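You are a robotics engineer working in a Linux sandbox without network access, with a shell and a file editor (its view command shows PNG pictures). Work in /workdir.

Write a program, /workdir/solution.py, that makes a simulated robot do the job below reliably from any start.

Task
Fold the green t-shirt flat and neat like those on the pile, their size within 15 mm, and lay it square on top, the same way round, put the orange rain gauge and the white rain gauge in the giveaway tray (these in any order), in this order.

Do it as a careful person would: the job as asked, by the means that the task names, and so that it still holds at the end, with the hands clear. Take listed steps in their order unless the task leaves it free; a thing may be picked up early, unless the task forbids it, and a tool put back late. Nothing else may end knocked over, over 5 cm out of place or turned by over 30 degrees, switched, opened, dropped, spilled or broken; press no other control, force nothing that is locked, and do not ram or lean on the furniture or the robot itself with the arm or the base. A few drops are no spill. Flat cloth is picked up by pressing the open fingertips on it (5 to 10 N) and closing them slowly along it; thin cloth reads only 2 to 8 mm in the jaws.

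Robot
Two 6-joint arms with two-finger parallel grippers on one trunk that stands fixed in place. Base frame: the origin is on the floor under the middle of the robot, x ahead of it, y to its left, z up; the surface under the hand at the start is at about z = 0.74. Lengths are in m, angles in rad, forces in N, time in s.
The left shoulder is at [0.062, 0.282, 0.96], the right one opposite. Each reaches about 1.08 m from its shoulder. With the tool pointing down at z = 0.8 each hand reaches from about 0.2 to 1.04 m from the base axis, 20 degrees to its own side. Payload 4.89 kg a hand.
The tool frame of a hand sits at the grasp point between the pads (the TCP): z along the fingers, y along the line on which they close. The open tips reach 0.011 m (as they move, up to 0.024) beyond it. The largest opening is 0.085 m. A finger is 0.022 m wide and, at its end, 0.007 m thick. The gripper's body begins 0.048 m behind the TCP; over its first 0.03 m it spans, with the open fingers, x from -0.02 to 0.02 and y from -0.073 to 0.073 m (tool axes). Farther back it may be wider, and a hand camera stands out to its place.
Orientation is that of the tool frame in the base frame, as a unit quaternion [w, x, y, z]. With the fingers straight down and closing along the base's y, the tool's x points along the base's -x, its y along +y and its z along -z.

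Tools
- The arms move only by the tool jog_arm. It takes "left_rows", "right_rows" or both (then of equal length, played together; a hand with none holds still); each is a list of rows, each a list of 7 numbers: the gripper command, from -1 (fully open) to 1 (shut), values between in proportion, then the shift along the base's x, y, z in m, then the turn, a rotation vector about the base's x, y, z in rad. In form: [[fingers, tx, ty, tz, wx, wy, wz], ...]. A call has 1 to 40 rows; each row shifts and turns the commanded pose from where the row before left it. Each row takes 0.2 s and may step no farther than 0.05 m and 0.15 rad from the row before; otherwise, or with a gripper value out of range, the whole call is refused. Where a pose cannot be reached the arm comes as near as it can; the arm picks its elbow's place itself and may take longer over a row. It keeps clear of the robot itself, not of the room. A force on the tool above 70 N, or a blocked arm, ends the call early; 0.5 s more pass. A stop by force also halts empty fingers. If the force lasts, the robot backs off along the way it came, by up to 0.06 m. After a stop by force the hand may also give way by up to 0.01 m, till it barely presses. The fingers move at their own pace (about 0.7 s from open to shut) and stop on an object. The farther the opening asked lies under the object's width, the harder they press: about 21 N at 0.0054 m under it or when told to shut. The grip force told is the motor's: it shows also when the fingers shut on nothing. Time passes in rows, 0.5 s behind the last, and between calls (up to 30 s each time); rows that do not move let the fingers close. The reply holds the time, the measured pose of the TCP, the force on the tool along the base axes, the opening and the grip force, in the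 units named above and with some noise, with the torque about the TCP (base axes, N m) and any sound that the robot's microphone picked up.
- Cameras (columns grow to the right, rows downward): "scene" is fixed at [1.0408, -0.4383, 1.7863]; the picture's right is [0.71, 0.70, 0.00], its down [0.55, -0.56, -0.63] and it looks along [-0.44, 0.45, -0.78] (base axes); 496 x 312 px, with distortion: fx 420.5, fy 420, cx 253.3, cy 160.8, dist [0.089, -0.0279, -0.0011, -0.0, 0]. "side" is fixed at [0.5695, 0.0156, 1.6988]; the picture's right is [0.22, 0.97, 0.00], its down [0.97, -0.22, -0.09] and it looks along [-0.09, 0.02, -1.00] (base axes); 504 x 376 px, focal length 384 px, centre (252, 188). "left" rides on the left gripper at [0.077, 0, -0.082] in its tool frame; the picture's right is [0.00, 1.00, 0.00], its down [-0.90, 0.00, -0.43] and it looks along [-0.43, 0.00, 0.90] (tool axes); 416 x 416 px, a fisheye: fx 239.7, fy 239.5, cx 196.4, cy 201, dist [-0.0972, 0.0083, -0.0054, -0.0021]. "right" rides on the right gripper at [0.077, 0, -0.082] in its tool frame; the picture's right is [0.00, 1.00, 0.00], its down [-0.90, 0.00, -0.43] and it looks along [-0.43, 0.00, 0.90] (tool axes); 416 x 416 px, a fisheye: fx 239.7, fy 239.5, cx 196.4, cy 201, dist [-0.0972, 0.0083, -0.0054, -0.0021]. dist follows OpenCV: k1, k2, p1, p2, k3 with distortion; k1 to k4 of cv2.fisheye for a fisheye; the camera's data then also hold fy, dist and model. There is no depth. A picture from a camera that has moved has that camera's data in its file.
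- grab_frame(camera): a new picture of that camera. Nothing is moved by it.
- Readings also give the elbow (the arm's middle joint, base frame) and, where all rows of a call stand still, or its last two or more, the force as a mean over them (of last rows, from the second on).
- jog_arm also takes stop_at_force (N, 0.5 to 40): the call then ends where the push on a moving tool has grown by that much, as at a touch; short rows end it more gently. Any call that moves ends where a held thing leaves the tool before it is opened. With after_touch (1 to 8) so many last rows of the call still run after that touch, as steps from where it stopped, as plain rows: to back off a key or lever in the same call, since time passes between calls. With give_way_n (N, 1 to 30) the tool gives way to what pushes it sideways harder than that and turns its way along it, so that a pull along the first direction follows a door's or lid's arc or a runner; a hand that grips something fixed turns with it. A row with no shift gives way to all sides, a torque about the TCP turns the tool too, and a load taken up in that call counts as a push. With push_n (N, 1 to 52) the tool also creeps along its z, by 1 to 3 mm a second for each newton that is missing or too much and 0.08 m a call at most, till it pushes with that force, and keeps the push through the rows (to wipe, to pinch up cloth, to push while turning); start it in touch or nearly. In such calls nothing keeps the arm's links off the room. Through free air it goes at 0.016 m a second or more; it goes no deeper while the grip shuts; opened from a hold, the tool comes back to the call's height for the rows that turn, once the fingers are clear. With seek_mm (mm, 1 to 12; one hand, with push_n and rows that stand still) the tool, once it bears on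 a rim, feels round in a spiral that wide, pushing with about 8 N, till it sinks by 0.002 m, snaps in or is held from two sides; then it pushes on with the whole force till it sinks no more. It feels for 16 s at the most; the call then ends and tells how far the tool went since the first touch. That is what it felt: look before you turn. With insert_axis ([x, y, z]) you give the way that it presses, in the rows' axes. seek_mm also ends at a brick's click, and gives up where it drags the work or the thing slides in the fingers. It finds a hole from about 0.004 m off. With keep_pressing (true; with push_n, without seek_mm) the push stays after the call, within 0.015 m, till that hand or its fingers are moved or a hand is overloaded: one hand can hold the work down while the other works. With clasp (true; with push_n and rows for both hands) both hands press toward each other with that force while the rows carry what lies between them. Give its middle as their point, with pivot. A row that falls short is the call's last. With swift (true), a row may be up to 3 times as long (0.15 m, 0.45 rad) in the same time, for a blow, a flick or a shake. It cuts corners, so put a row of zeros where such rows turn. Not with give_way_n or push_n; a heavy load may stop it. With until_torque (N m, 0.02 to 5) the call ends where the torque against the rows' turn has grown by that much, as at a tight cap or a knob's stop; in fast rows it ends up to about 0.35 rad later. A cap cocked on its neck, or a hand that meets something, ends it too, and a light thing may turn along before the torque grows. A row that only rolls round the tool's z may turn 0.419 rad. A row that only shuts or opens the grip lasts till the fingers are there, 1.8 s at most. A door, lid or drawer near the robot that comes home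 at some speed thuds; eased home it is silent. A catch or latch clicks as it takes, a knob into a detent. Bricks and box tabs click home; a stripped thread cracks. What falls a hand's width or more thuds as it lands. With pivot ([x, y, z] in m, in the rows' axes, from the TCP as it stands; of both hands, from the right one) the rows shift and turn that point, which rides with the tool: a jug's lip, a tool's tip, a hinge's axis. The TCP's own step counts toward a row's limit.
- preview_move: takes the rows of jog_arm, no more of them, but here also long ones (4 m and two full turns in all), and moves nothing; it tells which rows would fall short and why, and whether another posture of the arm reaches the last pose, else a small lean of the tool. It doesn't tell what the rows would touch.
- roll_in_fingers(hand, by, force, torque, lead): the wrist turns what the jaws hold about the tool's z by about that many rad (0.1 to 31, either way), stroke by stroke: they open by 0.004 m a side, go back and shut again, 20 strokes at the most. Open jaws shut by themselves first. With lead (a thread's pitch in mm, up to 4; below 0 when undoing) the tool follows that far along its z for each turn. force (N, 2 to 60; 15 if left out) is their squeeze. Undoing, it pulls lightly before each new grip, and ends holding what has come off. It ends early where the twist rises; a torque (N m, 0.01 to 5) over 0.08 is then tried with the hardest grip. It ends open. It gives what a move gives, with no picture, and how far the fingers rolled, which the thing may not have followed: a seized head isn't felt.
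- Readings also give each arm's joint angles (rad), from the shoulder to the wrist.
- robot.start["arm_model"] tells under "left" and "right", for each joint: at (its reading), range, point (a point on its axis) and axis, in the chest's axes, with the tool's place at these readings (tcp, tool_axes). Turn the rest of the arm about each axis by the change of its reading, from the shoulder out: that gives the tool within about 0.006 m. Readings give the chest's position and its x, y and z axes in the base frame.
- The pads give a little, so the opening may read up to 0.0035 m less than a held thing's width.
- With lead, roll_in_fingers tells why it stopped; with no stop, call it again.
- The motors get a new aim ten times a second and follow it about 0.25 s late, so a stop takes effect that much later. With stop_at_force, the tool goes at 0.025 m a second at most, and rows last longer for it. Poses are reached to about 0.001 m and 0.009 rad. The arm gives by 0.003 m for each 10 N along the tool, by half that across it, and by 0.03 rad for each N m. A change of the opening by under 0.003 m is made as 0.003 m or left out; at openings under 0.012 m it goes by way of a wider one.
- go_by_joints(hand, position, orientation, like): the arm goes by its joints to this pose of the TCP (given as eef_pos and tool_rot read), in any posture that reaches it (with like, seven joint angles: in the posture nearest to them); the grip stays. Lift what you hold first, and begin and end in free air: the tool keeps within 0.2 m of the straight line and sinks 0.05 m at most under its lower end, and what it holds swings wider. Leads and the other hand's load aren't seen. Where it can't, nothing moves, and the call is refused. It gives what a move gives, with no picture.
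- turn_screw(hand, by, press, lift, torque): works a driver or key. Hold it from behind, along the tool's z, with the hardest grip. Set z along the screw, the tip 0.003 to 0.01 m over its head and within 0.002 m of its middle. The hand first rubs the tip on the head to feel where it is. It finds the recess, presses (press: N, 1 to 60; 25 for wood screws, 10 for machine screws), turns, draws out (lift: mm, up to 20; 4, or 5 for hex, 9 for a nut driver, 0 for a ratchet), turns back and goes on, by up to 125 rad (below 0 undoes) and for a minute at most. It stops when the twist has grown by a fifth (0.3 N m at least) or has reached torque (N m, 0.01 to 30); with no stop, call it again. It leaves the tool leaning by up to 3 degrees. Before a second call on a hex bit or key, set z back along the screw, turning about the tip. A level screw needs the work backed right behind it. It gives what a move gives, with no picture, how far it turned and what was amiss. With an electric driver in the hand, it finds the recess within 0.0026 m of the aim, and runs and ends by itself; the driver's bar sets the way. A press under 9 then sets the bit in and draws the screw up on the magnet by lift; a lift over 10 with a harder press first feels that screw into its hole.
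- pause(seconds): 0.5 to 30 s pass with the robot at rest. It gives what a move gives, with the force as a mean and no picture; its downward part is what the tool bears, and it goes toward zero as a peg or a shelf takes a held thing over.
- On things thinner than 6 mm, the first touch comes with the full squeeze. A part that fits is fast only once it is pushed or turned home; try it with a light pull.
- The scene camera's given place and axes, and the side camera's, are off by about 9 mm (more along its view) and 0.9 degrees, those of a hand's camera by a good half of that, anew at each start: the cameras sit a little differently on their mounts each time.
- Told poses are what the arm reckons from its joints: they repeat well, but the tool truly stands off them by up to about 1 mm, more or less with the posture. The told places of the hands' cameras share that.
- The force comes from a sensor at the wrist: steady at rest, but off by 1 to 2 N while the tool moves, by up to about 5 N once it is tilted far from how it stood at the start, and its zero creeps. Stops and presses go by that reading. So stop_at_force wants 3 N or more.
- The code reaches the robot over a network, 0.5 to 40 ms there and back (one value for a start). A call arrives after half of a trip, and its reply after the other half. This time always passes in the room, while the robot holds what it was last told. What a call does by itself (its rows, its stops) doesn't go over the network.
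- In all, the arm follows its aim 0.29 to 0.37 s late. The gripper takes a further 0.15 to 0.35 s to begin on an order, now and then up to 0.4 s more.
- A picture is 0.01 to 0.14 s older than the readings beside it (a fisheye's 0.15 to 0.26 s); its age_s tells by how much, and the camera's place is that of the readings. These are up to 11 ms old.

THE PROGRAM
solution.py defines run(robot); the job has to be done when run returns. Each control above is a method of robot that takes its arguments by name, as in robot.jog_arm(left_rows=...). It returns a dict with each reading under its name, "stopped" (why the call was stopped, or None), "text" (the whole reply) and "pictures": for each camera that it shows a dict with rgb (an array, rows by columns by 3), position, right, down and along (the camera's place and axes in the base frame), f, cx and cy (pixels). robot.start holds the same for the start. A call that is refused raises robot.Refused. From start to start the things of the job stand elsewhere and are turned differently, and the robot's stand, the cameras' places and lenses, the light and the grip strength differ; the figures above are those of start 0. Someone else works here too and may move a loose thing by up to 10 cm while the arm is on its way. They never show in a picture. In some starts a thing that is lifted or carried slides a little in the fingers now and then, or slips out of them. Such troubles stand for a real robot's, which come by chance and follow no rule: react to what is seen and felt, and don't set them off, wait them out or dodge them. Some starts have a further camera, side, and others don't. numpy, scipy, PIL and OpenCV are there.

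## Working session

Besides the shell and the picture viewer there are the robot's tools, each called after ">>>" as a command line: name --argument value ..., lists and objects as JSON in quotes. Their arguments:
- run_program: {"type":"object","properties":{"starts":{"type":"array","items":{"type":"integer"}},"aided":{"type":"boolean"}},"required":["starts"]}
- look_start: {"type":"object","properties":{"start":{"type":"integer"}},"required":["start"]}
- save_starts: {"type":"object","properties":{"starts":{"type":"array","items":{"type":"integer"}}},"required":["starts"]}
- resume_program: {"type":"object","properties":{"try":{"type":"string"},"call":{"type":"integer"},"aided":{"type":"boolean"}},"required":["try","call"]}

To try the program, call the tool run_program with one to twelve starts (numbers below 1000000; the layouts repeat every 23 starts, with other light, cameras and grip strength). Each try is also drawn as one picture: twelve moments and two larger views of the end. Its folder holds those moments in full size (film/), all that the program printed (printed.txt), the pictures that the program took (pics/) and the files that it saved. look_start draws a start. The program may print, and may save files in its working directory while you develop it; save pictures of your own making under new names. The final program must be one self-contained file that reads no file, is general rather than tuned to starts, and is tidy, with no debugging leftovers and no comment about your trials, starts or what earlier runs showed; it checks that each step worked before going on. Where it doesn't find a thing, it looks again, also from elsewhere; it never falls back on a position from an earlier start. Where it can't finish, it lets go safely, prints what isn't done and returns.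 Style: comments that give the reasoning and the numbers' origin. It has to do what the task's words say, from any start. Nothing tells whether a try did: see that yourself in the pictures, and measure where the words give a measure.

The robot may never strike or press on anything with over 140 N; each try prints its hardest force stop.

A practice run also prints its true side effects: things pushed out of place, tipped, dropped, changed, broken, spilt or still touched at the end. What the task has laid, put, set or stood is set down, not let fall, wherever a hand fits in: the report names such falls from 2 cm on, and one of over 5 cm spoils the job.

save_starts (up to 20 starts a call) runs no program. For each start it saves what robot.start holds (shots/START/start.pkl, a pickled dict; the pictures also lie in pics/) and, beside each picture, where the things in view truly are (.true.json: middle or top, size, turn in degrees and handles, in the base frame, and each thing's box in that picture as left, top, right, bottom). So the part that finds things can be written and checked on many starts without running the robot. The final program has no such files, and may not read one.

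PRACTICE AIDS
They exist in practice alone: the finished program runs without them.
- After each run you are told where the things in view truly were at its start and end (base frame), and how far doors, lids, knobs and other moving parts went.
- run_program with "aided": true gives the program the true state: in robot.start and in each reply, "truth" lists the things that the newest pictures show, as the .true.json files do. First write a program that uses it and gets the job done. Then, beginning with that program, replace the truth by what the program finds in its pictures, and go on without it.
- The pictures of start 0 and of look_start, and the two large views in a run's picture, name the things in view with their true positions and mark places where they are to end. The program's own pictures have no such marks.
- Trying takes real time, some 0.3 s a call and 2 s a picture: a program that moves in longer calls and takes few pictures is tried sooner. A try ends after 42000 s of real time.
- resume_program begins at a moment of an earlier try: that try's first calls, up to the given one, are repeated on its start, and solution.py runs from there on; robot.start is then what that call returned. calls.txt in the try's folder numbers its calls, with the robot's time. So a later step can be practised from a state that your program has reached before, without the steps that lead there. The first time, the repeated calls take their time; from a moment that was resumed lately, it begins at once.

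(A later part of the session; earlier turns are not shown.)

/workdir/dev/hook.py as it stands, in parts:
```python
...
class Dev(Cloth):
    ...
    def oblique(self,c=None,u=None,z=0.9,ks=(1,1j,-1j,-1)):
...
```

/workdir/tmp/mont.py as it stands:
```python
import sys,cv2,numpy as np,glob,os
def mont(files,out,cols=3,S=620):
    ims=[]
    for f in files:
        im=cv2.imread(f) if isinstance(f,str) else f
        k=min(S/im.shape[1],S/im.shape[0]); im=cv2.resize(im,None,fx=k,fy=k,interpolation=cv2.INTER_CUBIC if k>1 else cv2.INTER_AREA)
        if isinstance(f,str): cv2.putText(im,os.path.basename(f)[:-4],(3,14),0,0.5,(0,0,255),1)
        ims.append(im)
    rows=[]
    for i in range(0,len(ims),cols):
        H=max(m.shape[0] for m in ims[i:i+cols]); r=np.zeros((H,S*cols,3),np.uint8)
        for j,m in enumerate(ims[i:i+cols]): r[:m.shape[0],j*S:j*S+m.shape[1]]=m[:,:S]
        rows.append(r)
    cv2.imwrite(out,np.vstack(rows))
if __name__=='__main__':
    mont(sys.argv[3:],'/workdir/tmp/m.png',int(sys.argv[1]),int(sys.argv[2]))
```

>>> run_program --starts '[9,21,7,0,4,17]' --aided true

```text
start 9: the program ran to its end; ended at 201 s after 113 calls; force stops 0; side effects: none; picture: runs/017_start9/film.png
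truly, at the start (base frame, m): green t-shirt middle [0.645, -0.23, 0.766], its own corners (two of the hem, then the upper outer ends) [[0.587, -0.245, 0.746], [0.619, -0.202, 0.742], [0.65, -0.264, 0.741], [0.663, -0.085, 0.747]], the middle of its top edge [0.689, -0.197, 0.742], 20% lying open; orange rain gauge middle [0.72, 0.089, 0.788], turned 66.0 degrees; giveaway tray top [0.486, 0.093, 0.744], turned -119.0 degrees; white rain gauge middle [0.527, 0.25, 0.788], turned 171.0 degrees; giveaway tray middle [0.486, 0.093, 0.76], turned -119.0 degrees
truly, at the end (base frame, m): green t-shirt middle [0.562, -0.655, 0.816], its own corners (two of the hem, then the upper outer ends) [[0.66, -0.598, 0.812], [0.658, -0.659, 0.804], [0.574, -0.619, 0.803], [0.596, -0.679, 0.821]], the middle of its top edge [0.691, -0.638, 0.808], 29% lying open; orange rain gauge middle [0.58, 0.51, 0.788], turned 66.0 degrees; giveaway tray top [0.441, 0.479, 0.744], turned -180.0 degrees; white rain gauge middle [0.655, 0.509, 0.788], turned 172.0 degrees; folded green t-shirt middle [0.569, -0.648, 0.792], turned -80.0 degrees; giveaway tray middle [0.441, 0.479, 0.76], turned -180.0 degrees; folded green t-shirt middle [0.575, -0.642, 0.771], turned -78.0 degrees; folded green t-shirt middle [0.572, -0.639, 0.75], turned -79.0 degrees

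start 21: the program ran to its end; ended at 215 s after 112 calls; force stops 0; side effects: none; picture: runs/017_start21/film.png
truly, at the start (base frame, m): green t-shirt middle [0.636, -0.271, 0.766], its own corners (two of the hem, then the upper outer ends) [[0.582, -0.296, 0.746], [0.606, -0.248, 0.742], [0.647, -0.304, 0.741], [0.63, -0.125, 0.747]], the middle of its top edge [0.675, -0.231, 0.742], 20% lying open; orange rain gauge middle [0.689, 0.325, 0.788], turned 70.0 degrees; giveaway tray top [0.559, 0.087, 0.744], turned -61.0 degrees; white rain gauge middle [0.695, 0.245, 0.788], turned 110.0 degrees; giveaway tray middle [0.559, 0.087, 0.76], turned -61.0 degrees
truly, at the end (base frame, m): green t-shirt middle [0.528, -0.669, 0.816], its own corners (two of the hem, then the upper outer ends) [[0.632, -0.636, 0.804], [0.631, -0.685, 0.803], [0.549, -0.618, 0.803], [0.559, -0.705, 0.813]], the middle of its top edge [0.655, -0.667, 0.807], 27% lying open; orange rain gauge middle [0.581, 0.51, 0.788], turned 72.0 degrees; giveaway tray top [0.441, 0.481, 0.744], turned 0.0 degrees; white rain gauge middle [0.654, 0.511, 0.788], turned 109.0 degrees; folded green t-shirt middle [0.536, -0.67, 0.792], turned -85.0 degrees; giveaway tray middle [0.441, 0.481, 0.76], turned 0.0 degrees; folded green t-shirt middle [0.543, -0.66, 0.771], turned -84.0 degrees; folded green t-shirt middle [0.541, -0.659, 0.75], turned -86.0 degrees

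start 7: the program ran to its end; ended at 265 s after 110 calls; force stops 0; side effects: none; picture: runs/017_start7/film.png
truly, at the start (base frame, m): green t-shirt middle [0.602, -0.242, 0.766], its own corners (two of the hem, then the upper outer ends) [[0.559, -0.283, 0.746], [0.567, -0.23, 0.742], [0.623, -0.27, 0.741], [0.55, -0.106, 0.747]], the middle of its top edge [0.626, -0.192, 0.742], 20% lying open; orange rain gauge middle [0.621, 0.075, 0.788], turned 48.0 degrees; giveaway tray top [0.47, 0.036, 0.744], turned -98.0 degrees; white rain gauge middle [0.797, 0.162, 0.788], turned 124.0 degrees; folded green t-shirt middle [0.596, -0.582, 0.792], turned -110.0 degrees; folded green t-shirt middle [0.602, -0.582, 0.771], turned -109.0 degrees; folded green t-shirt middle [0.594, -0.583, 0.75], turned -112.0 degrees; giveaway tray middle [0.47, 0.036, 0.76], turned -98.0 degrees
truly, at the end (base frame, m): green t-shirt middle [0.416, 0.118, 0.769], its own corners (two of the hem, then the upper outer ends) [[0.325, 0.185, 0.741], [0.503, 0.162, 0.752], [0.36, 0.102, 0.761], [0.476, 0.038, 0.741]], the middle of its top edge [0.433, 0.194, 0.76], 19% lying open; orange rain gauge middle [0.53, 0.46, 0.788], turned 47.0 degrees; giveaway tray top [0.39, 0.429, 0.744], turned -180.0 degrees; white rain gauge middle [0.605, 0.462, 0.788], turned 123.0 degrees; giveaway tray middle [0.39, 0.429, 0.76], turned -180.0 degrees

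start 0: the program ran to its end; ended at 205 s after 114 calls; force stops 0; side effects: none; picture: runs/017_start0/film.png
truly, at the start (base frame, m): green t-shirt middle [0.683, -0.087, 0.766], its own corners (two of the hem, then the upper outer ends) [[0.625, -0.099, 0.746], [0.659, -0.058, 0.742], [0.687, -0.122, 0.741], [0.709, 0.057, 0.747]], the middle of its top edge [0.73, -0.057, 0.742], 21% lying open; orange rain gauge middle [0.677, 0.161, 0.788], turned 152.0 degrees; giveaway tray top [0.5, 0.247, 0.744], turned -96.0 degrees; white rain gauge middle [0.75, 0.267, 0.788], turned 128.0 degrees; giveaway tray middle [0.5, 0.247, 0.76], turned -96.0 degrees; folded green t-shirt middle [0.652, -0.527, 0.792], turned -67.0 degrees; folded green t-shirt middle [0.655, -0.521, 0.771], turned -66.0 degrees; folded green t-shirt middle [0.653, -0.528, 0.75], turned -69.0 degrees
truly, at the end (base frame, m): green t-shirt middle [0.637, -0.522, 0.814], its own corners (two of the hem, then the upper outer ends) [[0.744, -0.447, 0.804], [0.754, -0.516, 0.804], [0.655, -0.497, 0.803], [0.666, -0.559, 0.812]], the middle of its top edge [0.756, -0.485, 0.811], 28% lying open; orange rain gauge middle [0.631, 0.56, 0.788], turned 150.0 degrees; giveaway tray top [0.484, 0.529, 0.744], turned -180.0 degrees; white rain gauge middle [0.705, 0.56, 0.788], turned 128.0 degrees; folded green t-shirt middle [0.645, -0.517, 0.792], turned -75.0 degrees; folded green t-shirt middle [0.651, -0.522, 0.771], turned -72.0 degrees; giveaway tray middle [0.484, 0.529, 0.76], turned -180.0 degrees; folded green t-shirt middle [0.649, -0.518, 0.75], turned -74.0 degrees

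start 4: the program ran to its end; ended at 194 s after 85 calls; force stops 0; side effects: none; picture: runs/017_start4/film.png
truly, at the start (base frame, m): green t-shirt middle [0.611, -0.26, 0.766], its own corners (two of the hem, then the upper outer ends) [[0.565, -0.298, 0.746], [0.576, -0.246, 0.742], [0.63, -0.29, 0.741], [0.567, -0.121, 0.747]], the middle of its top edge [0.638, -0.212, 0.742], 20% lying open; orange rain gauge middle [0.793, 0.041, 0.788], turned -130.0 degrees; giveaway tray top [0.519, 0.157, 0.744], turned -72.0 degrees; white rain gauge middle [0.776, 0.196, 0.788], turned -39.0 degrees; giveaway tray middle [0.519, 0.157, 0.76], turned -72.0 degrees; folded green t-shirt middle [0.692, -0.654, 0.792], turned -109.0 degrees
truly, at the end (base frame, m): green t-shirt middle [0.63, -0.006, 0.751], its own corners (two of the hem, then the upper outer ends) [[0.505, 0.191, 0.775], [0.69, 0.21, 0.742], [0.849, -0.062, 0.759], [0.491, -0.189, 0.743]], the middle of its top edge [0.68, -0.121, 0.742], 58% lying open; orange rain gauge middle [0.629, 0.46, 0.788], turned -134.0 degrees; giveaway tray top [0.492, 0.432, 0.744], turned 0.0 degrees; white rain gauge middle [0.706, 0.46, 0.788], turned -37.0 degrees; sticker box middle [1.045, 0.05, 0.765], turned -97.0 degrees; brochure box middle [1.045, 0.27, 0.785], turned -86.0 degrees

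start 17: the program ran to its end; ended at 233 s after 123 calls; force stops 0; side effects: none; picture: runs/017_start17/film.png
truly, at the start (base frame, m): green t-shirt middle [0.518, -0.363, 0.766], its own corners (two of the hem, then the upper outer ends) [[0.468, -0.396, 0.746], [0.486, -0.345, 0.742], [0.534, -0.394, 0.741], [0.49, -0.22, 0.747]], the middle of its top edge [0.551, -0.318, 0.742], 20% lying open; orange rain gauge middle [0.696, 0.056, 0.788], turned 91.0 degrees; giveaway tray top [0.415, 0.051, 0.744], turned 144.0 degrees; white rain gauge middle [0.679, 0.145, 0.788], turned -158.0 degrees; giveaway tray middle [0.415, 0.051, 0.76], turned 144.0 degrees; brochure box middle [0.895, 0.22, 0.785], turned -86.0 degrees; sticker box middle [0.895, 0.0, 0.765], turned -97.0 degrees
truly, at the end (base frame, m): green t-shirt middle [0.545, -0.782, 0.816], its own corners (two of the hem, then the upper outer ends) [[0.66, -0.772, 0.804], [0.643, -0.812, 0.804], [0.562, -0.758, 0.803], [0.595, -0.723, 0.812]], the middle of its top edge [0.654, -0.813, 0.813], 27% lying open; orange rain gauge middle [0.478, 0.41, 0.788], turned 91.0 degrees; giveaway tray top [0.339, 0.381, 0.744], turned -180.0 degrees; white rain gauge middle [0.554, 0.41, 0.788], turned -158.0 degrees; folded green t-shirt middle [0.554, -0.777, 0.792], turned -103.0 degrees; folded green t-shirt middle [0.56, -0.784, 0.771], turned -102.0 degrees; folded green t-shirt middle [0.563, -0.764, 0.75], turned -103.0 degrees; giveaway tray middle [0.339, 0.381, 0.76], turned -180.0 degrees
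```

```bash
cd /workdir; for s in 9 21 0 17 7 4; do echo == $s; grep -E "^(CHECK|RESULT|Starting|FAIL|PILE|PUSH|ON PILE|cloth)" runs/017_start$s/log.txt | sed 's/np.float64//g' | python -c "
import sys,re
for l in sys.stdin: print(re.sub(r'(\d\.\d{3})\d+',r'\1',l.rstrip())[:250])"; done; python tmp/mont.py 4 480 $(for s in 9 21 0 17; do ls runs/017_start$s/v*fold_shirt.png | tail -1; done) $(for s in 9 21 0 17; do ls runs/017_start$s/v*laid.png | head -1; done)
```

```text
== 9
CHECK middle [(0.171), (0.172)] 0.215
CHECK half 0.045 0.057 0.000 [0.232 0.249 0.251 0.235] [(0.179), (0.177)]
CHECK middle [(0.138), (0.175)] 0.002
PILE (0.56-0.389j) -0.151 (0.559-0.398j) -0.139
RESULT corners [ 0.105+0.099j -0.119+0.099j -0.092-0.106j  0.091-0.115j] sides [0.215 0.224 0.206 0.182] own [0.098+0.034j 0.085-0.026j 0.01 +0.028j 0.02 -0.034j 0.121-0.011j] top 0.853
RESULT corners [ 0.105+0.099j -0.119+0.099j -0.092-0.106j  0.091-0.115j] sides [0.215 0.224 0.206 0.182] own [0.098+0.034j 0.085-0.026j 0.01 +0.028j 0.02 -0.034j 0.121-0.011j] top 0.853
ON PILE (-0.020-0.007j) 0.023
RESULT corners [ 0.151-0.274j  0.102-0.065j -0.112-0.131j -0.01 -0.326j] sides [0.169 0.215 0.224 0.221] own [0.115-0.13j  0.119-0.191j 0.031-0.161j 0.06 -0.218j 0.15 -0.166j] top 0.853
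PUSH (-0-1j) 0.201 miss (-0.008-0.004j) -0.107 left (0.009-0.058j) 0.124
RESULT corners [ 0.089-0.163j  0.097+0.051j -0.127+0.044j -0.094-0.159j] sides [0.183 0.215 0.224 0.206] own [0.092-0.014j 0.081-0.074j 0.004-0.022j 0.016-0.085j 0.117-0.058j] top 0.853
PUSH (-0-1j) 0.059 miss (-0.008-0.004j) -0.088 left (0.006-0.006j) 0.095
RESULT corners [ 0.086-0.124j  0.105+0.091j -0.119+0.096j -0.083-0.122j] sides [0.169 0.216 0.224 0.221] own [0.097+0.025j 0.082-0.034j 0.009+0.022j 0.018-0.041j 0.119-0.02j ] top 0.853
PUSH (-0-1j) 0.009 miss (-0.003-0.003j) -0.048 left (0.007-0.000j) 0.124
RESULT corners [ 0.094-0.114j  0.106+0.101j -0.118+0.098j -0.075-0.118j] sides [0.169 0.215 0.224 0.221] own [0.099+0.035j 0.087-0.025j 0.011+0.029j 0.023-0.034j 0.124-0.009j] top 0.853
PUSH 1 0.007 miss (-0.004+0.001j) -0.007 left (0.004-0.001j) 0.118
RESULT corners [ 0.093-0.114j  0.104+0.101j -0.119+0.098j -0.089-0.106j] sides [0.182 0.215 0.223 0.207] own [0.098+0.035j 0.087-0.025j 0.01 +0.028j 0.022-0.035j 0.122-0.01j ] top 0.853
PUSH 1 0.005 miss (-0.004+0.000j) -0.008 left (0.003-0.000j) 0.116
== 21
CHECK middle [(0.159), (0.170)] 0.144
CHECK half 0.046 0.038 0.000 [0.234 0.252 0.25  0.229] [(0.179), (0.179)]
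CHECK middle [(0.150), (0.175)] 0.002
PILE (0.54-0.392j) -0.129 (0.540-0.398j) -0.122
RESULT corners [ 0.102+0.103j -0.12 +0.096j -0.114-0.077j  0.099-0.098j] sides [0.201 0.222 0.174 0.214] own [0.097+0.025j 0.091-0.024j 0.015+0.05j  0.018-0.038j 0.117-0.007j] top 0.848
RESULT corners [ 0.102+0.103j -0.12 +0.096j -0.114-0.077j  0.099-0.098j] sides [0.201 0.222 0.174 0.214] own [0.097+0.025j 0.091-0.024j 0.015+0.05j  0.018-0.038j 0.117-0.007j] top 0.848
ON PILE (-0.019-0.004j) 0.040
RESULT corners [ 0.135-0.299j  0.105-0.1j   -0.113-0.142j -0.08 -0.313j] sides [0.215 0.201 0.222 0.174] own [0.113-0.177j 0.115-0.226j 0.029-0.166j 0.045-0.252j 0.138-0.206j] top 0.847
PUSH (-0-1j) 0.223 miss (-0.005-0.005j) -0.103 left (0.006-0.055j) 0.103
RESULT corners [ 0.101-0.147j  0.096+0.053j -0.125+0.039j -0.114-0.133j] sides [0.215 0.2   0.222 0.173] own [0.095-0.024j 0.091-0.073j 0.012-0.003j 0.018-0.089j 0.115-0.056j] top 0.847
PUSH (-0-1j) 0.055 miss (-0.003-0.004j) -0.073 left (0.004-0.003j) 0.073
RESULT corners [ 0.1  -0.097j  0.101+0.103j -0.121+0.095j -0.114-0.078j] sides [0.215 0.2   0.222 0.173] own [0.097+0.026j 0.093-0.023j 0.015+0.05j  0.019-0.038j 0.118-0.006j] top 0.847
PUSH 1 0.004 miss (-0.003+0.000j) -0.006 left (0.003-0.002j) 0.070
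RESULT corners [ 0.1  -0.097j  0.101+0.104j -0.121+0.096j -0.114-0.077j] sides [0.215 0.2   0.222 0.173] own [0.096+0.027j 0.092-0.022j 0.015+0.05j  0.019-0.037j 0.117-0.006j] top 0.847
PUSH 1 0.003 miss (-0.004+0.001j) -0.003 left (0.004-0.003j) 0.066
RESULT corners [ 0.1  -0.098j  0.102+0.103j -0.12 +0.096j -0.114-0.077j] sides [0.215 0.2   0.222 0.173] own [0.097+0.026j 0.092-0.023j 0.016+0.05j  0.019-0.038j 0.118-0.007j] top 0.847
PUSH 1 0.004 miss (-0.002+0.000j) -0.013 left (0.002-0.002j) 0.071
== 0
CHECK middle [(0.176), (0.174)] 0.224
CHECK half 0.040 -0.006 0.000 [0.237 0.246 0.244 0.234] [(0.180), (0.181)]
CHECK middle [(0.176), (0.173)] 0.002
PILE (0.630-0.326j) 0.059 (0.630-0.337j) 0.061
RESULT corners [ 0.112-0.098j  0.111+0.102j -0.118+0.099j -0.121-0.095j] sides [0.232 0.199 0.229 0.194] own [0.112+0.042j 0.104-0.027j 0.013+0.016j 0.009-0.046j 0.114+0.001j] top 0.847
RESULT corners [ 0.112-0.098j  0.111+0.102j -0.118+0.099j -0.121-0.095j] sides [0.232 0.199 0.229 0.194] own [0.112+0.042j 0.104-0.027j 0.013+0.016j 0.009-0.046j 0.114+0.001j] top 0.847
ON PILE (-0.023+0.000j) 0.032
RESULT corners [ 0.129-0.199j  0.092-0.003j -0.132-0.046j -0.101-0.236j] sides [0.234 0.2   0.228 0.193] own [0.105-0.061j 0.109-0.132j 0.012-0.105j 0.018-0.167j 0.113-0.101j] top 0.847
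PUSH (-0-1j) 0.140 miss (-0.019-0.000j) -0.101 left (0.012-0.067j) 0.154
RESULT corners [ 0.109-0.146j  0.1  +0.054j -0.129+0.041j -0.125-0.151j] sides [0.234 0.2   0.229 0.193] own [0.104-0.005j 0.099-0.076j 0.005-0.036j 0.004-0.098j 0.107-0.046j] top 0.847
PUSH (-0-1j) 0.069 miss (-0.017-0.000j) -0.090 left (0.006-0.016j) 0.106
RESULT corners [ 0.109-0.104j  0.111+0.096j -0.118+0.096j -0.125-0.096j] sides [0.234 0.2   0.228 0.192] own [0.111+0.037j 0.102-0.034j 0.013+0.011j 0.006-0.051j 0.112-0.005j] top 0.847
PUSH (-0-1j) 0.018 miss (-0.014-0.002j) -0.050 left (0.006-0.013j) 0.120
RESULT corners [ 0.11 -0.102j  0.111+0.099j -0.118+0.098j -0.124-0.095j] sides [0.234 0.2   0.229 0.193] own [0.111+0.038j 0.103-0.031j 0.013+0.013j 0.007-0.049j 0.113-0.002j] top 0.847
PUSH (-0-1j) 0.014 miss (-0.012-0.003j) -0.038 left (0.007-0.011j) 0.129
RESULT corners [ 0.112-0.1j    0.111+0.1j   -0.117+0.098j -0.122-0.094j] sides [0.234 0.2   0.229 0.193] own [0.113+0.04j  0.104-0.029j 0.014+0.015j 0.008-0.048j 0.114+0.j   ] top 0.847
PUSH (-0-1j) 0.013 miss (-0.012-0.002j) -0.027 left (0.006-0.011j) 0.129
== 17
CHECK middle [(0.173), (0.168)] 0.243
CHECK middle [(0.160), (0.175)] 0.246
CHECK half 0.042 0.011 0.001 [0.238 0.243 0.246 0.245] [(0.176), (0.174)]
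CHECK middle [(0.138), (0.172)] 0.000
PILE (0.580-0.351j) 0.149 (0.582-0.364j) 0.125
RESULT corners [ 0.115-0.087j  0.111+0.097j -0.123+0.094j -0.056-0.13j ] sides [0.176 0.184 0.234 0.234] own [0.103+0.031j 0.094-0.014j 0.003+0.02j  0.028+0.063j 0.104-0.004j] top 0.847
RESULT corners [ 0.115-0.087j  0.111+0.097j -0.123+0.094j -0.056-0.13j ] sides [0.176 0.184 0.234 0.234] own [0.103+0.031j 0.094-0.014j 0.003+0.02j  0.028+0.063j 0.104-0.004j] top 0.847
ON PILE (-0.022-0.003j) 0.025
RESULT corners [ 0.081-0.298j -0.133-0.212j -0.157-0.44j   0.024-0.469j] sides [0.181 0.232 0.23  0.183] own [ 0.05 -0.355j  0.026-0.391j -0.045-0.324j -0.006-0.294j  0.037-0.393j] top 0.845
PUSH (-0-1j) 0.357 miss (-0.004-0.003j) -0.105 left (0.001-0.056j) 0.105
RESULT corners [ 0.105+0.036j -0.126+0.016j -0.044-0.199j  0.13 -0.144j] sides [0.181 0.232 0.23  0.183] own [0.103-0.029j 0.098-0.072j 0.003-0.043j 0.025-0.001j 0.108-0.07j ] top 0.845
PUSH (-0-1j) 0.056 miss (0.015-0.012j) -0.071 left (0.018+0.013j) 0.071
RESULT corners [ 0.105+0.104j -0.127+0.092j -0.05 -0.124j  0.124-0.076j] sides [0.181 0.232 0.229 0.181] own [0.101+0.039j 0.094-0.004j 0.001+0.028j 0.024+0.07j  0.104-0.002j] top 0.845
PUSH 1j 0.017 miss (-0.016+0.003j) -0.040 left (0.018+0.012j) 0.076
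RESULT corners [ 0.104+0.104j -0.128+0.091j -0.05 -0.125j  0.124-0.076j] sides [0.181 0.232 0.229 0.181] own [0.1  +0.04j  0.094-0.003j 0.   +0.028j 0.023+0.07j  0.104-0.002j] top 0.845
PUSH 1j 0.017 miss (-0.016+0.003j) -0.032 left (0.018+0.012j) 0.075
RESULT corners [ 0.104+0.104j -0.127+0.09j  -0.05 -0.124j  0.125-0.076j] sides [0.181 0.232 0.228 0.181] own [0.1  +0.04j  0.094-0.003j 0.001+0.028j 0.024+0.07j  0.105-0.001j] top 0.845
PUSH 1j 0.016 miss (-0.016+0.003j) -0.028 left (0.018+0.012j) 0.069
== 7
Starting over: no free sleeve shows beside the hem
Starting over: no way to reach the cloth there
Starting over: stopped in row 14 (right hand): the held thing left the tool; the commanded pose is now the measured one
FAIL Traceback (most recent call last):
cloth.Setback: the shirt would not fold
== 4
CHECK middle [(0.171), (0.179)] 0.247
CHECK half 0.041 0.135 0.000 [0.233 0.24  0.254 0.257] [(0.186), (0.179)]
CHECK middle [(0.014), (0.177)] 0.000
Starting over: an arm fell short
FAIL Traceback (most recent call last):
cloth.Setback: an arm fell short
cloth.Setback: an arm fell short
```

View /workdir/tmp/m.png

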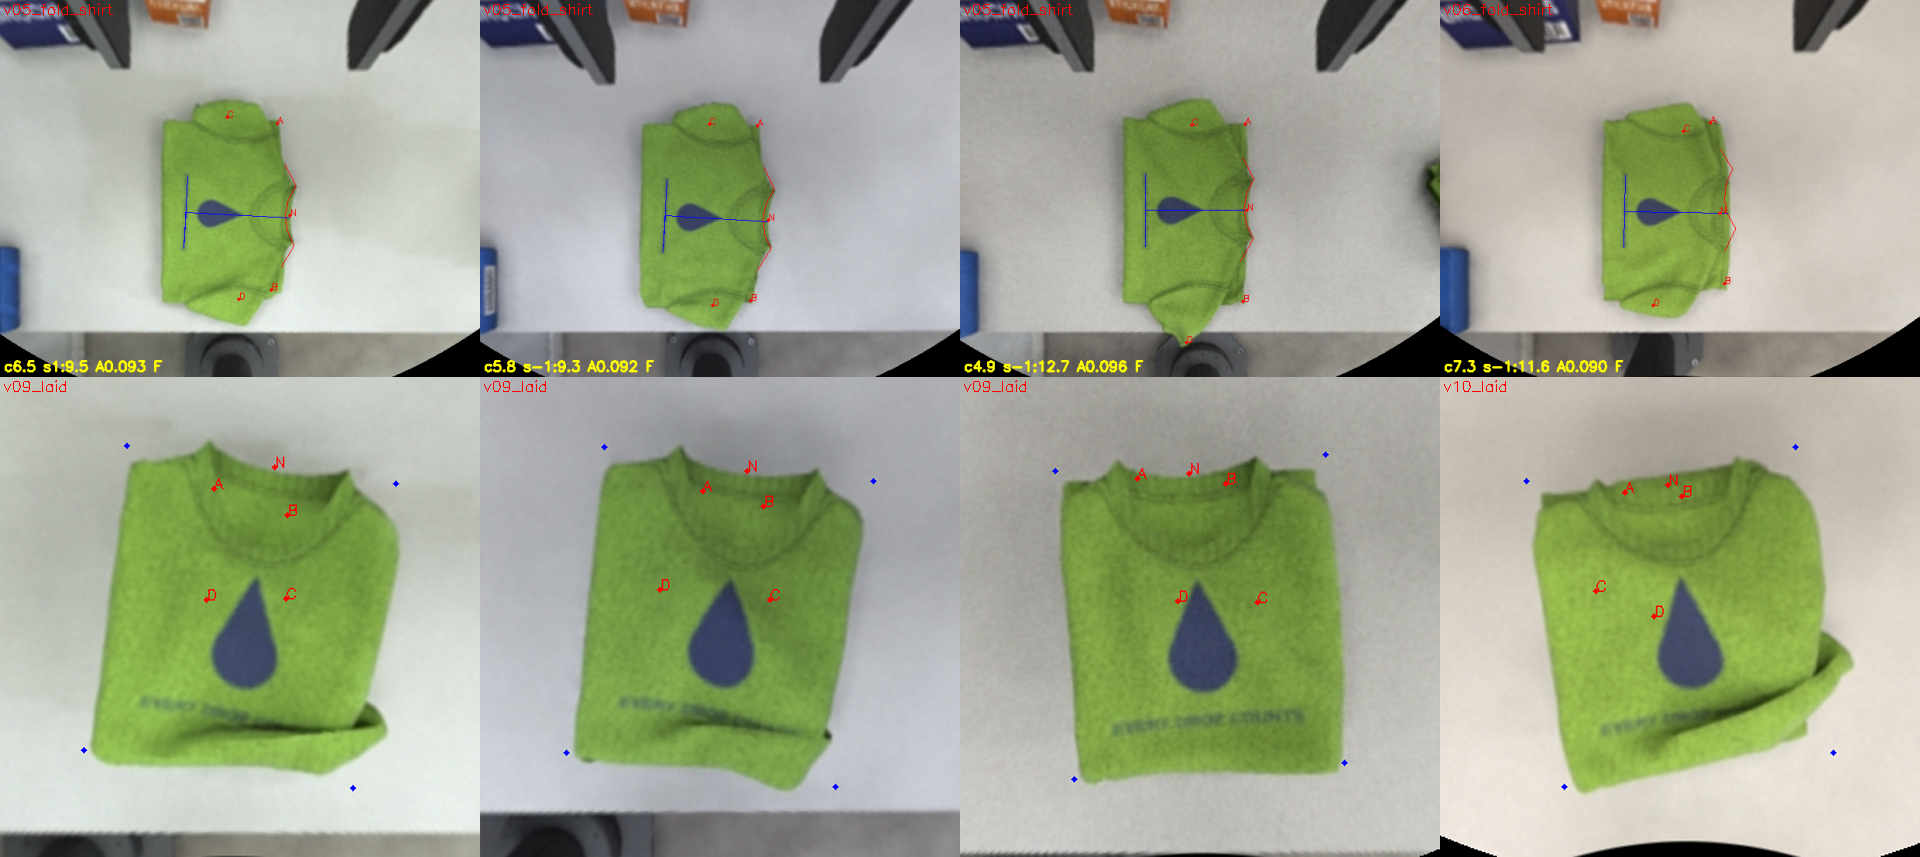

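```bash
cd /workdir && python - <<'E'
import cv2,glob,sys,numpy as np
sys.path.insert(0,'tmp')
from mont import mont
V=[]
for s in (9,21,0,17):
    f=sorted(glob.glob(f'runs/017_start{s}/v*oblique.png')); a=cv2.imread(f[-1]); b=cv2.imread(f[0]); sp=cv2.imread(glob.glob(f'runs/017_start{s}/v*spy.png')[0])
    print(a.shape,b.shape)
    V.append(np.vstack([cv2.resize(sp,(330,208)),b,a,np.zeros((800-len(a),330,3),'u1')])[:1010])
cv2.imwrite('tmp/m.png',cv2.resize(np.hstack(V),None,fx=1.3,fy=1.3))
E
ls runs/017_start9/film
```

```text
(400, 330, 3) (200, 330, 3)
(400, 330, 3) (200, 330, 3)
(600, 330, 3) (200, 330, 3)
(600, 330, 3) (200, 330, 3)
00_0s.png
01_17s.png
02_33s.png
03_51s.png
04_66s.png
05_85s.png
06_101s.png
07_123s.png
08_137s.png
09_156s.png
10_176s.png
11_201s.png
```

View /workdir/tmp/m.png

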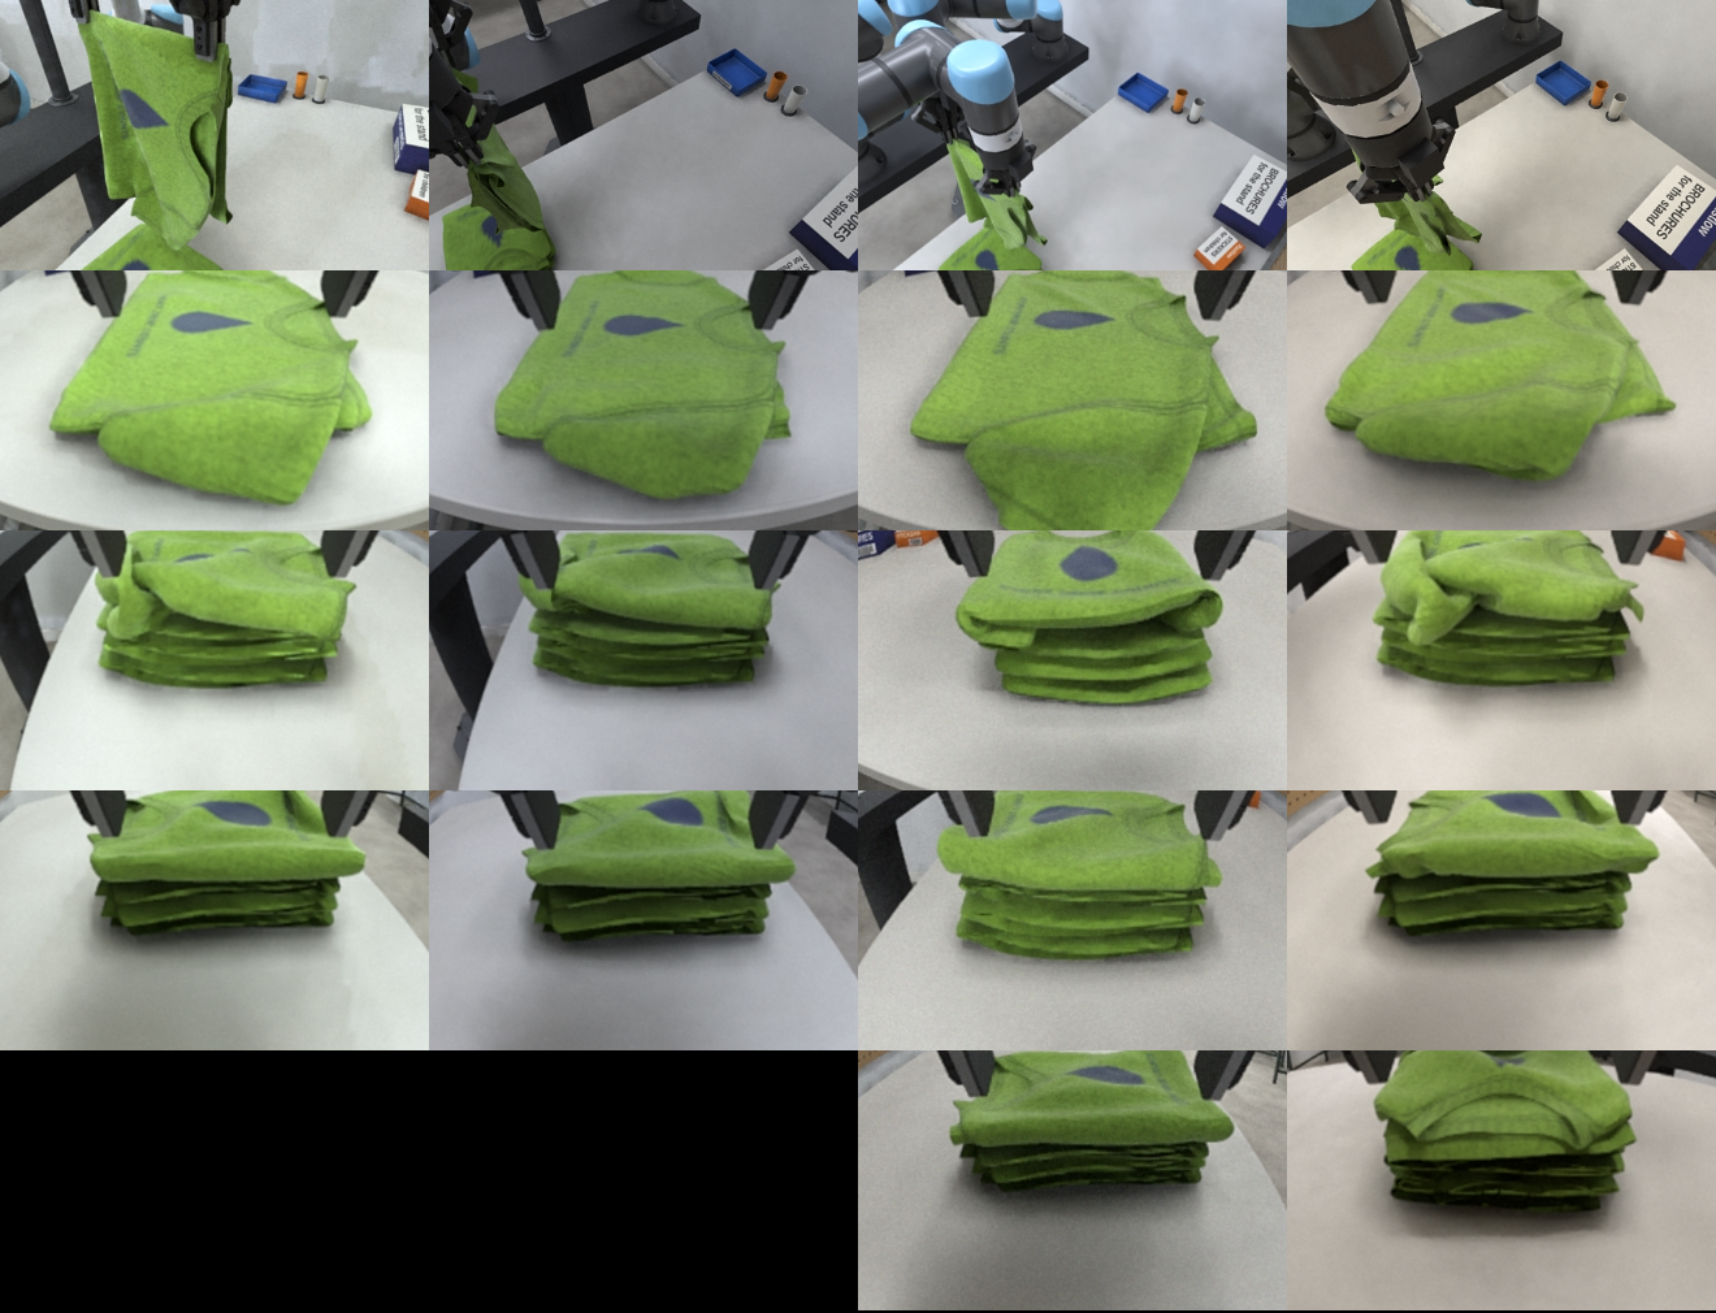

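```bash
cd /workdir && for s in 9 21 0 17; do echo == $s; awk '/^PILE/{f=1} f&&/jog|SHIRT/{print; n++} n>=6{exit}' runs/017_start$s/log.txt | cut -c1-200; done; echo; tail -22 runs/017_start4/log.txt | grep -E "jog|Start" | cut -c1-200; python tmp/mont.py 6 320 $(ls runs/017_start7/v*.png | head -12) $(ls runs/017_start4/v0[4-9]*.png) runs/017_start17/v0[45]*.png
```

```text
== 9
  jog t=141.3 (4.0, real 34) l [ 0.697  0.121  0.768 -1.564  0.001  0.001] F[-0.3  0.1  7.4] w0.0044 r [ 0.697 -0.071  0.768 -1.571  0.01   0.004] F[0.4 0.  8.4] w0.0060 
  jog t=146.5 (5.2, real 97) l [ 0.457 -0.304  1.211 -0.145  0.152 -0.2  ] F[ 0.6 -0.7  0. ] w0.0044 r [ 0.651 -0.336  1.211 -0.136  0.003 -0.012] F[-1.   0.3 -0.8] w0.0056 
SHIRT spy open 0.09 own [[0.668, -0.331, 1.129], [0.666, -0.306, 0.917], [0.578, -0.333, 0.826], [0.587, -0.3, 1.057]] neck [0.674, -0.369, 1.095] top 1.204 {}
  jog t=151.6 (5.1, real 89) l [ 0.465 -0.284  0.844 -0.135 -0.074 -0.547] F[ 1.  -0.4  0.3] w0.0040 r [ 0.657 -0.31   0.843 -0.14  -0.175 -0.528] F[ 0.6 -1.2 -0.6] w0.0052 
  jog t=153.6 (2.0, real 24) l [ 0.467 -0.265  0.924 -0.135 -0.074 -0.547] F[ 0.8 -0.1 -0.1] w0.0300 r [ 0.663 -0.293  0.923 -0.14  -0.175 -0.528] F[ 0.6 -0.8 -1.1] w0.0304 
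  jog t=156.1 (2.5, real 2) l [ 0.55   0.45   1.02   0.    -0.002  0.   ] F[-0.1  0.   0.2] w0.0300 r [ 0.619 -0.399  1.06   0.     0.002  0.   ] F[ 0.5 -0.1 -0.7] w0.0852 
== 21
  jog t=154.5 (8.2, real 108) l [ 0.689  0.12   0.768 -1.586  0.007  0.001] F[ 0.1 -1.1  6.5] w0.0064 r [ 0.686 -0.073  0.768 -1.586 -0.001  0.004] F[-0.6  0.6  8.4] w0.0068 
  jog t=159.8 (5.3, real 77) l [ 0.44  -0.287  1.211 -0.127  0.12  -0.158] F[ 0.4 -0.4 -0.4] w0.0048 r [ 0.633 -0.315  1.21  -0.124  0.002 -0.004] F[-0.5 -0.6 -1.3] w0.0048 
SHIRT spy open 0.08 own [[0.652, -0.303, 1.124], [0.642, -0.302, 0.919], [0.563, -0.311, 0.826], [0.574, -0.276, 1.048]] neck [0.665, -0.336, 1.095] top 1.203 {}
  jog t=165.2 (5.4, real 81) l [ 0.444 -0.286  0.844 -0.116 -0.07  -0.548] F[-0.8 -1.2  0.2] w0.0044 r [ 0.637 -0.309  0.844 -0.118 -0.161 -0.528] F[-2.1 -0.7 -0.1] w0.0048 
  jog t=167.4 (2.2, real 25) l [ 0.446 -0.268  0.923 -0.116 -0.07  -0.548] F[-1.4 -0.9  0.6] w0.0304 r [ 0.642 -0.292  0.924 -0.125 -0.163 -0.528] F[-1.7  0.6  0.5] w0.0300 
  jog t=170.0 (2.6, real 2) l [ 0.55   0.45   1.02  -0.004  0.004  0.002] F[ 0.  -0.5  0. ] w0.0304 r [ 0.601 -0.399  1.059 -0.002 -0.002  0.   ] F[ 0.7 -0.4 -0.8] w0.0852 
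== 0
  jog t=142.7 (3.9, real 38) l [ 0.747  0.165  0.767 -1.574  0.001 -0.004] F[-0.5 -0.5  7.8] w0.0053 r [ 0.746 -0.02   0.768 -1.576 -0.001  0.004] F[-1.6  0.5  7.2] w0.0060 
  jog t=148.0 (5.3, real 91) l [ 0.514 -0.264  1.21   0.064  0.164 -0.185] F[ 1.1 -0.8 -1. ] w0.0045 r [ 0.705 -0.258  1.211  0.066 -0.002 -0.004] F[-0.9  0.8 -0.4] w0.0055 
SHIRT spy open 0.09 own [[0.736, -0.241, 1.135], [0.728, -0.218, 0.915], [0.638, -0.277, 0.832], [0.625, -0.236, 1.047]] neck [0.738, -0.266, 1.102] top 1.205 {}
  jog t=153.1 (5.1, real 87) l [ 0.518 -0.243  0.844  0.06   0.035 -0.546] F[ 1.6 -1.1 -0.8] w0.0045 r [ 0.708 -0.232  0.843  0.06  -0.164 -0.55 ] F[-0.4 -0.4 -0.6] w0.0055 
  jog t=155.0 (1.9, real 30) l [ 0.517 -0.226  0.923  0.062  0.033 -0.546] F[ 1.3 -1.1 -1.5] w0.0305 r [ 0.714 -0.214  0.922  0.061 -0.158 -0.555] F[-0.2  0.1 -0.6] w0.0295 
  jog t=157.5 (2.5, real 2) l [ 0.6    0.5    1.02   0.     0.008 -0.004] F[ 0.2 -0.3 -0.3] w0.0305 r [ 0.691 -0.337  1.06   0.006 -0.004 -0.006] F[-0.7  0.5 -0.4] w0.0853 
== 17
  jog t=165.3 (8.1, real 117) l [ 0.596  0.038  0.768 -1.579  0.008 -0.003] F[1.2 2.  8.7] w0.0038 r [ 0.595 -0.149  0.768 -1.582  0.003 -0.   ] F[-0.7  0.   9.9] w0.0048 
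  jog t=170.2 (4.9, real 76) l [ 0.462 -0.299  1.21   0.121  0.157 -0.201] F[ 0.1  0.6 -0.8] w0.0035 r [ 0.652 -0.28   1.211  0.13   0.002  0.   ] F[-0.5 -0.6 -0.6] w0.0045 
SHIRT spy open 0.11 own [[0.675, -0.261, 1.128], [0.669, -0.221, 0.934], [0.586, -0.313, 0.832], [0.603, -0.275, 1.144]] neck [0.68, -0.28, 1.1] top 1.205 {}
  jog t=175.5 (5.3, real 90) l [ 0.464 -0.278  0.844  0.129  0.068 -0.546] F[ 0.2  1.9 -0.7] w0.0035 r [ 0.654 -0.255  0.842  0.123 -0.125 -0.569] F[ 0.4 -0.9  1.1] w0.0045 
  jog t=177.3 (1.8, real 29) l [ 0.462 -0.26   0.923  0.129  0.068 -0.546] F[-0.3  1.9 -0.9] w0.0294 r [ 0.658 -0.236  0.922  0.123 -0.126 -0.567] F[ 1.  -0.4  0.1] w0.0304 
  jog t=179.6 (2.3, real 2) l [ 0.5    0.37   1.019  0.004 -0.     0.002] F[-0.1  0.1 -0.1] w0.0294 r [ 0.643 -0.364  1.06   0.002  0.    -0.006] F[ 0.6 -0.1  0.1] w0.0848 
```

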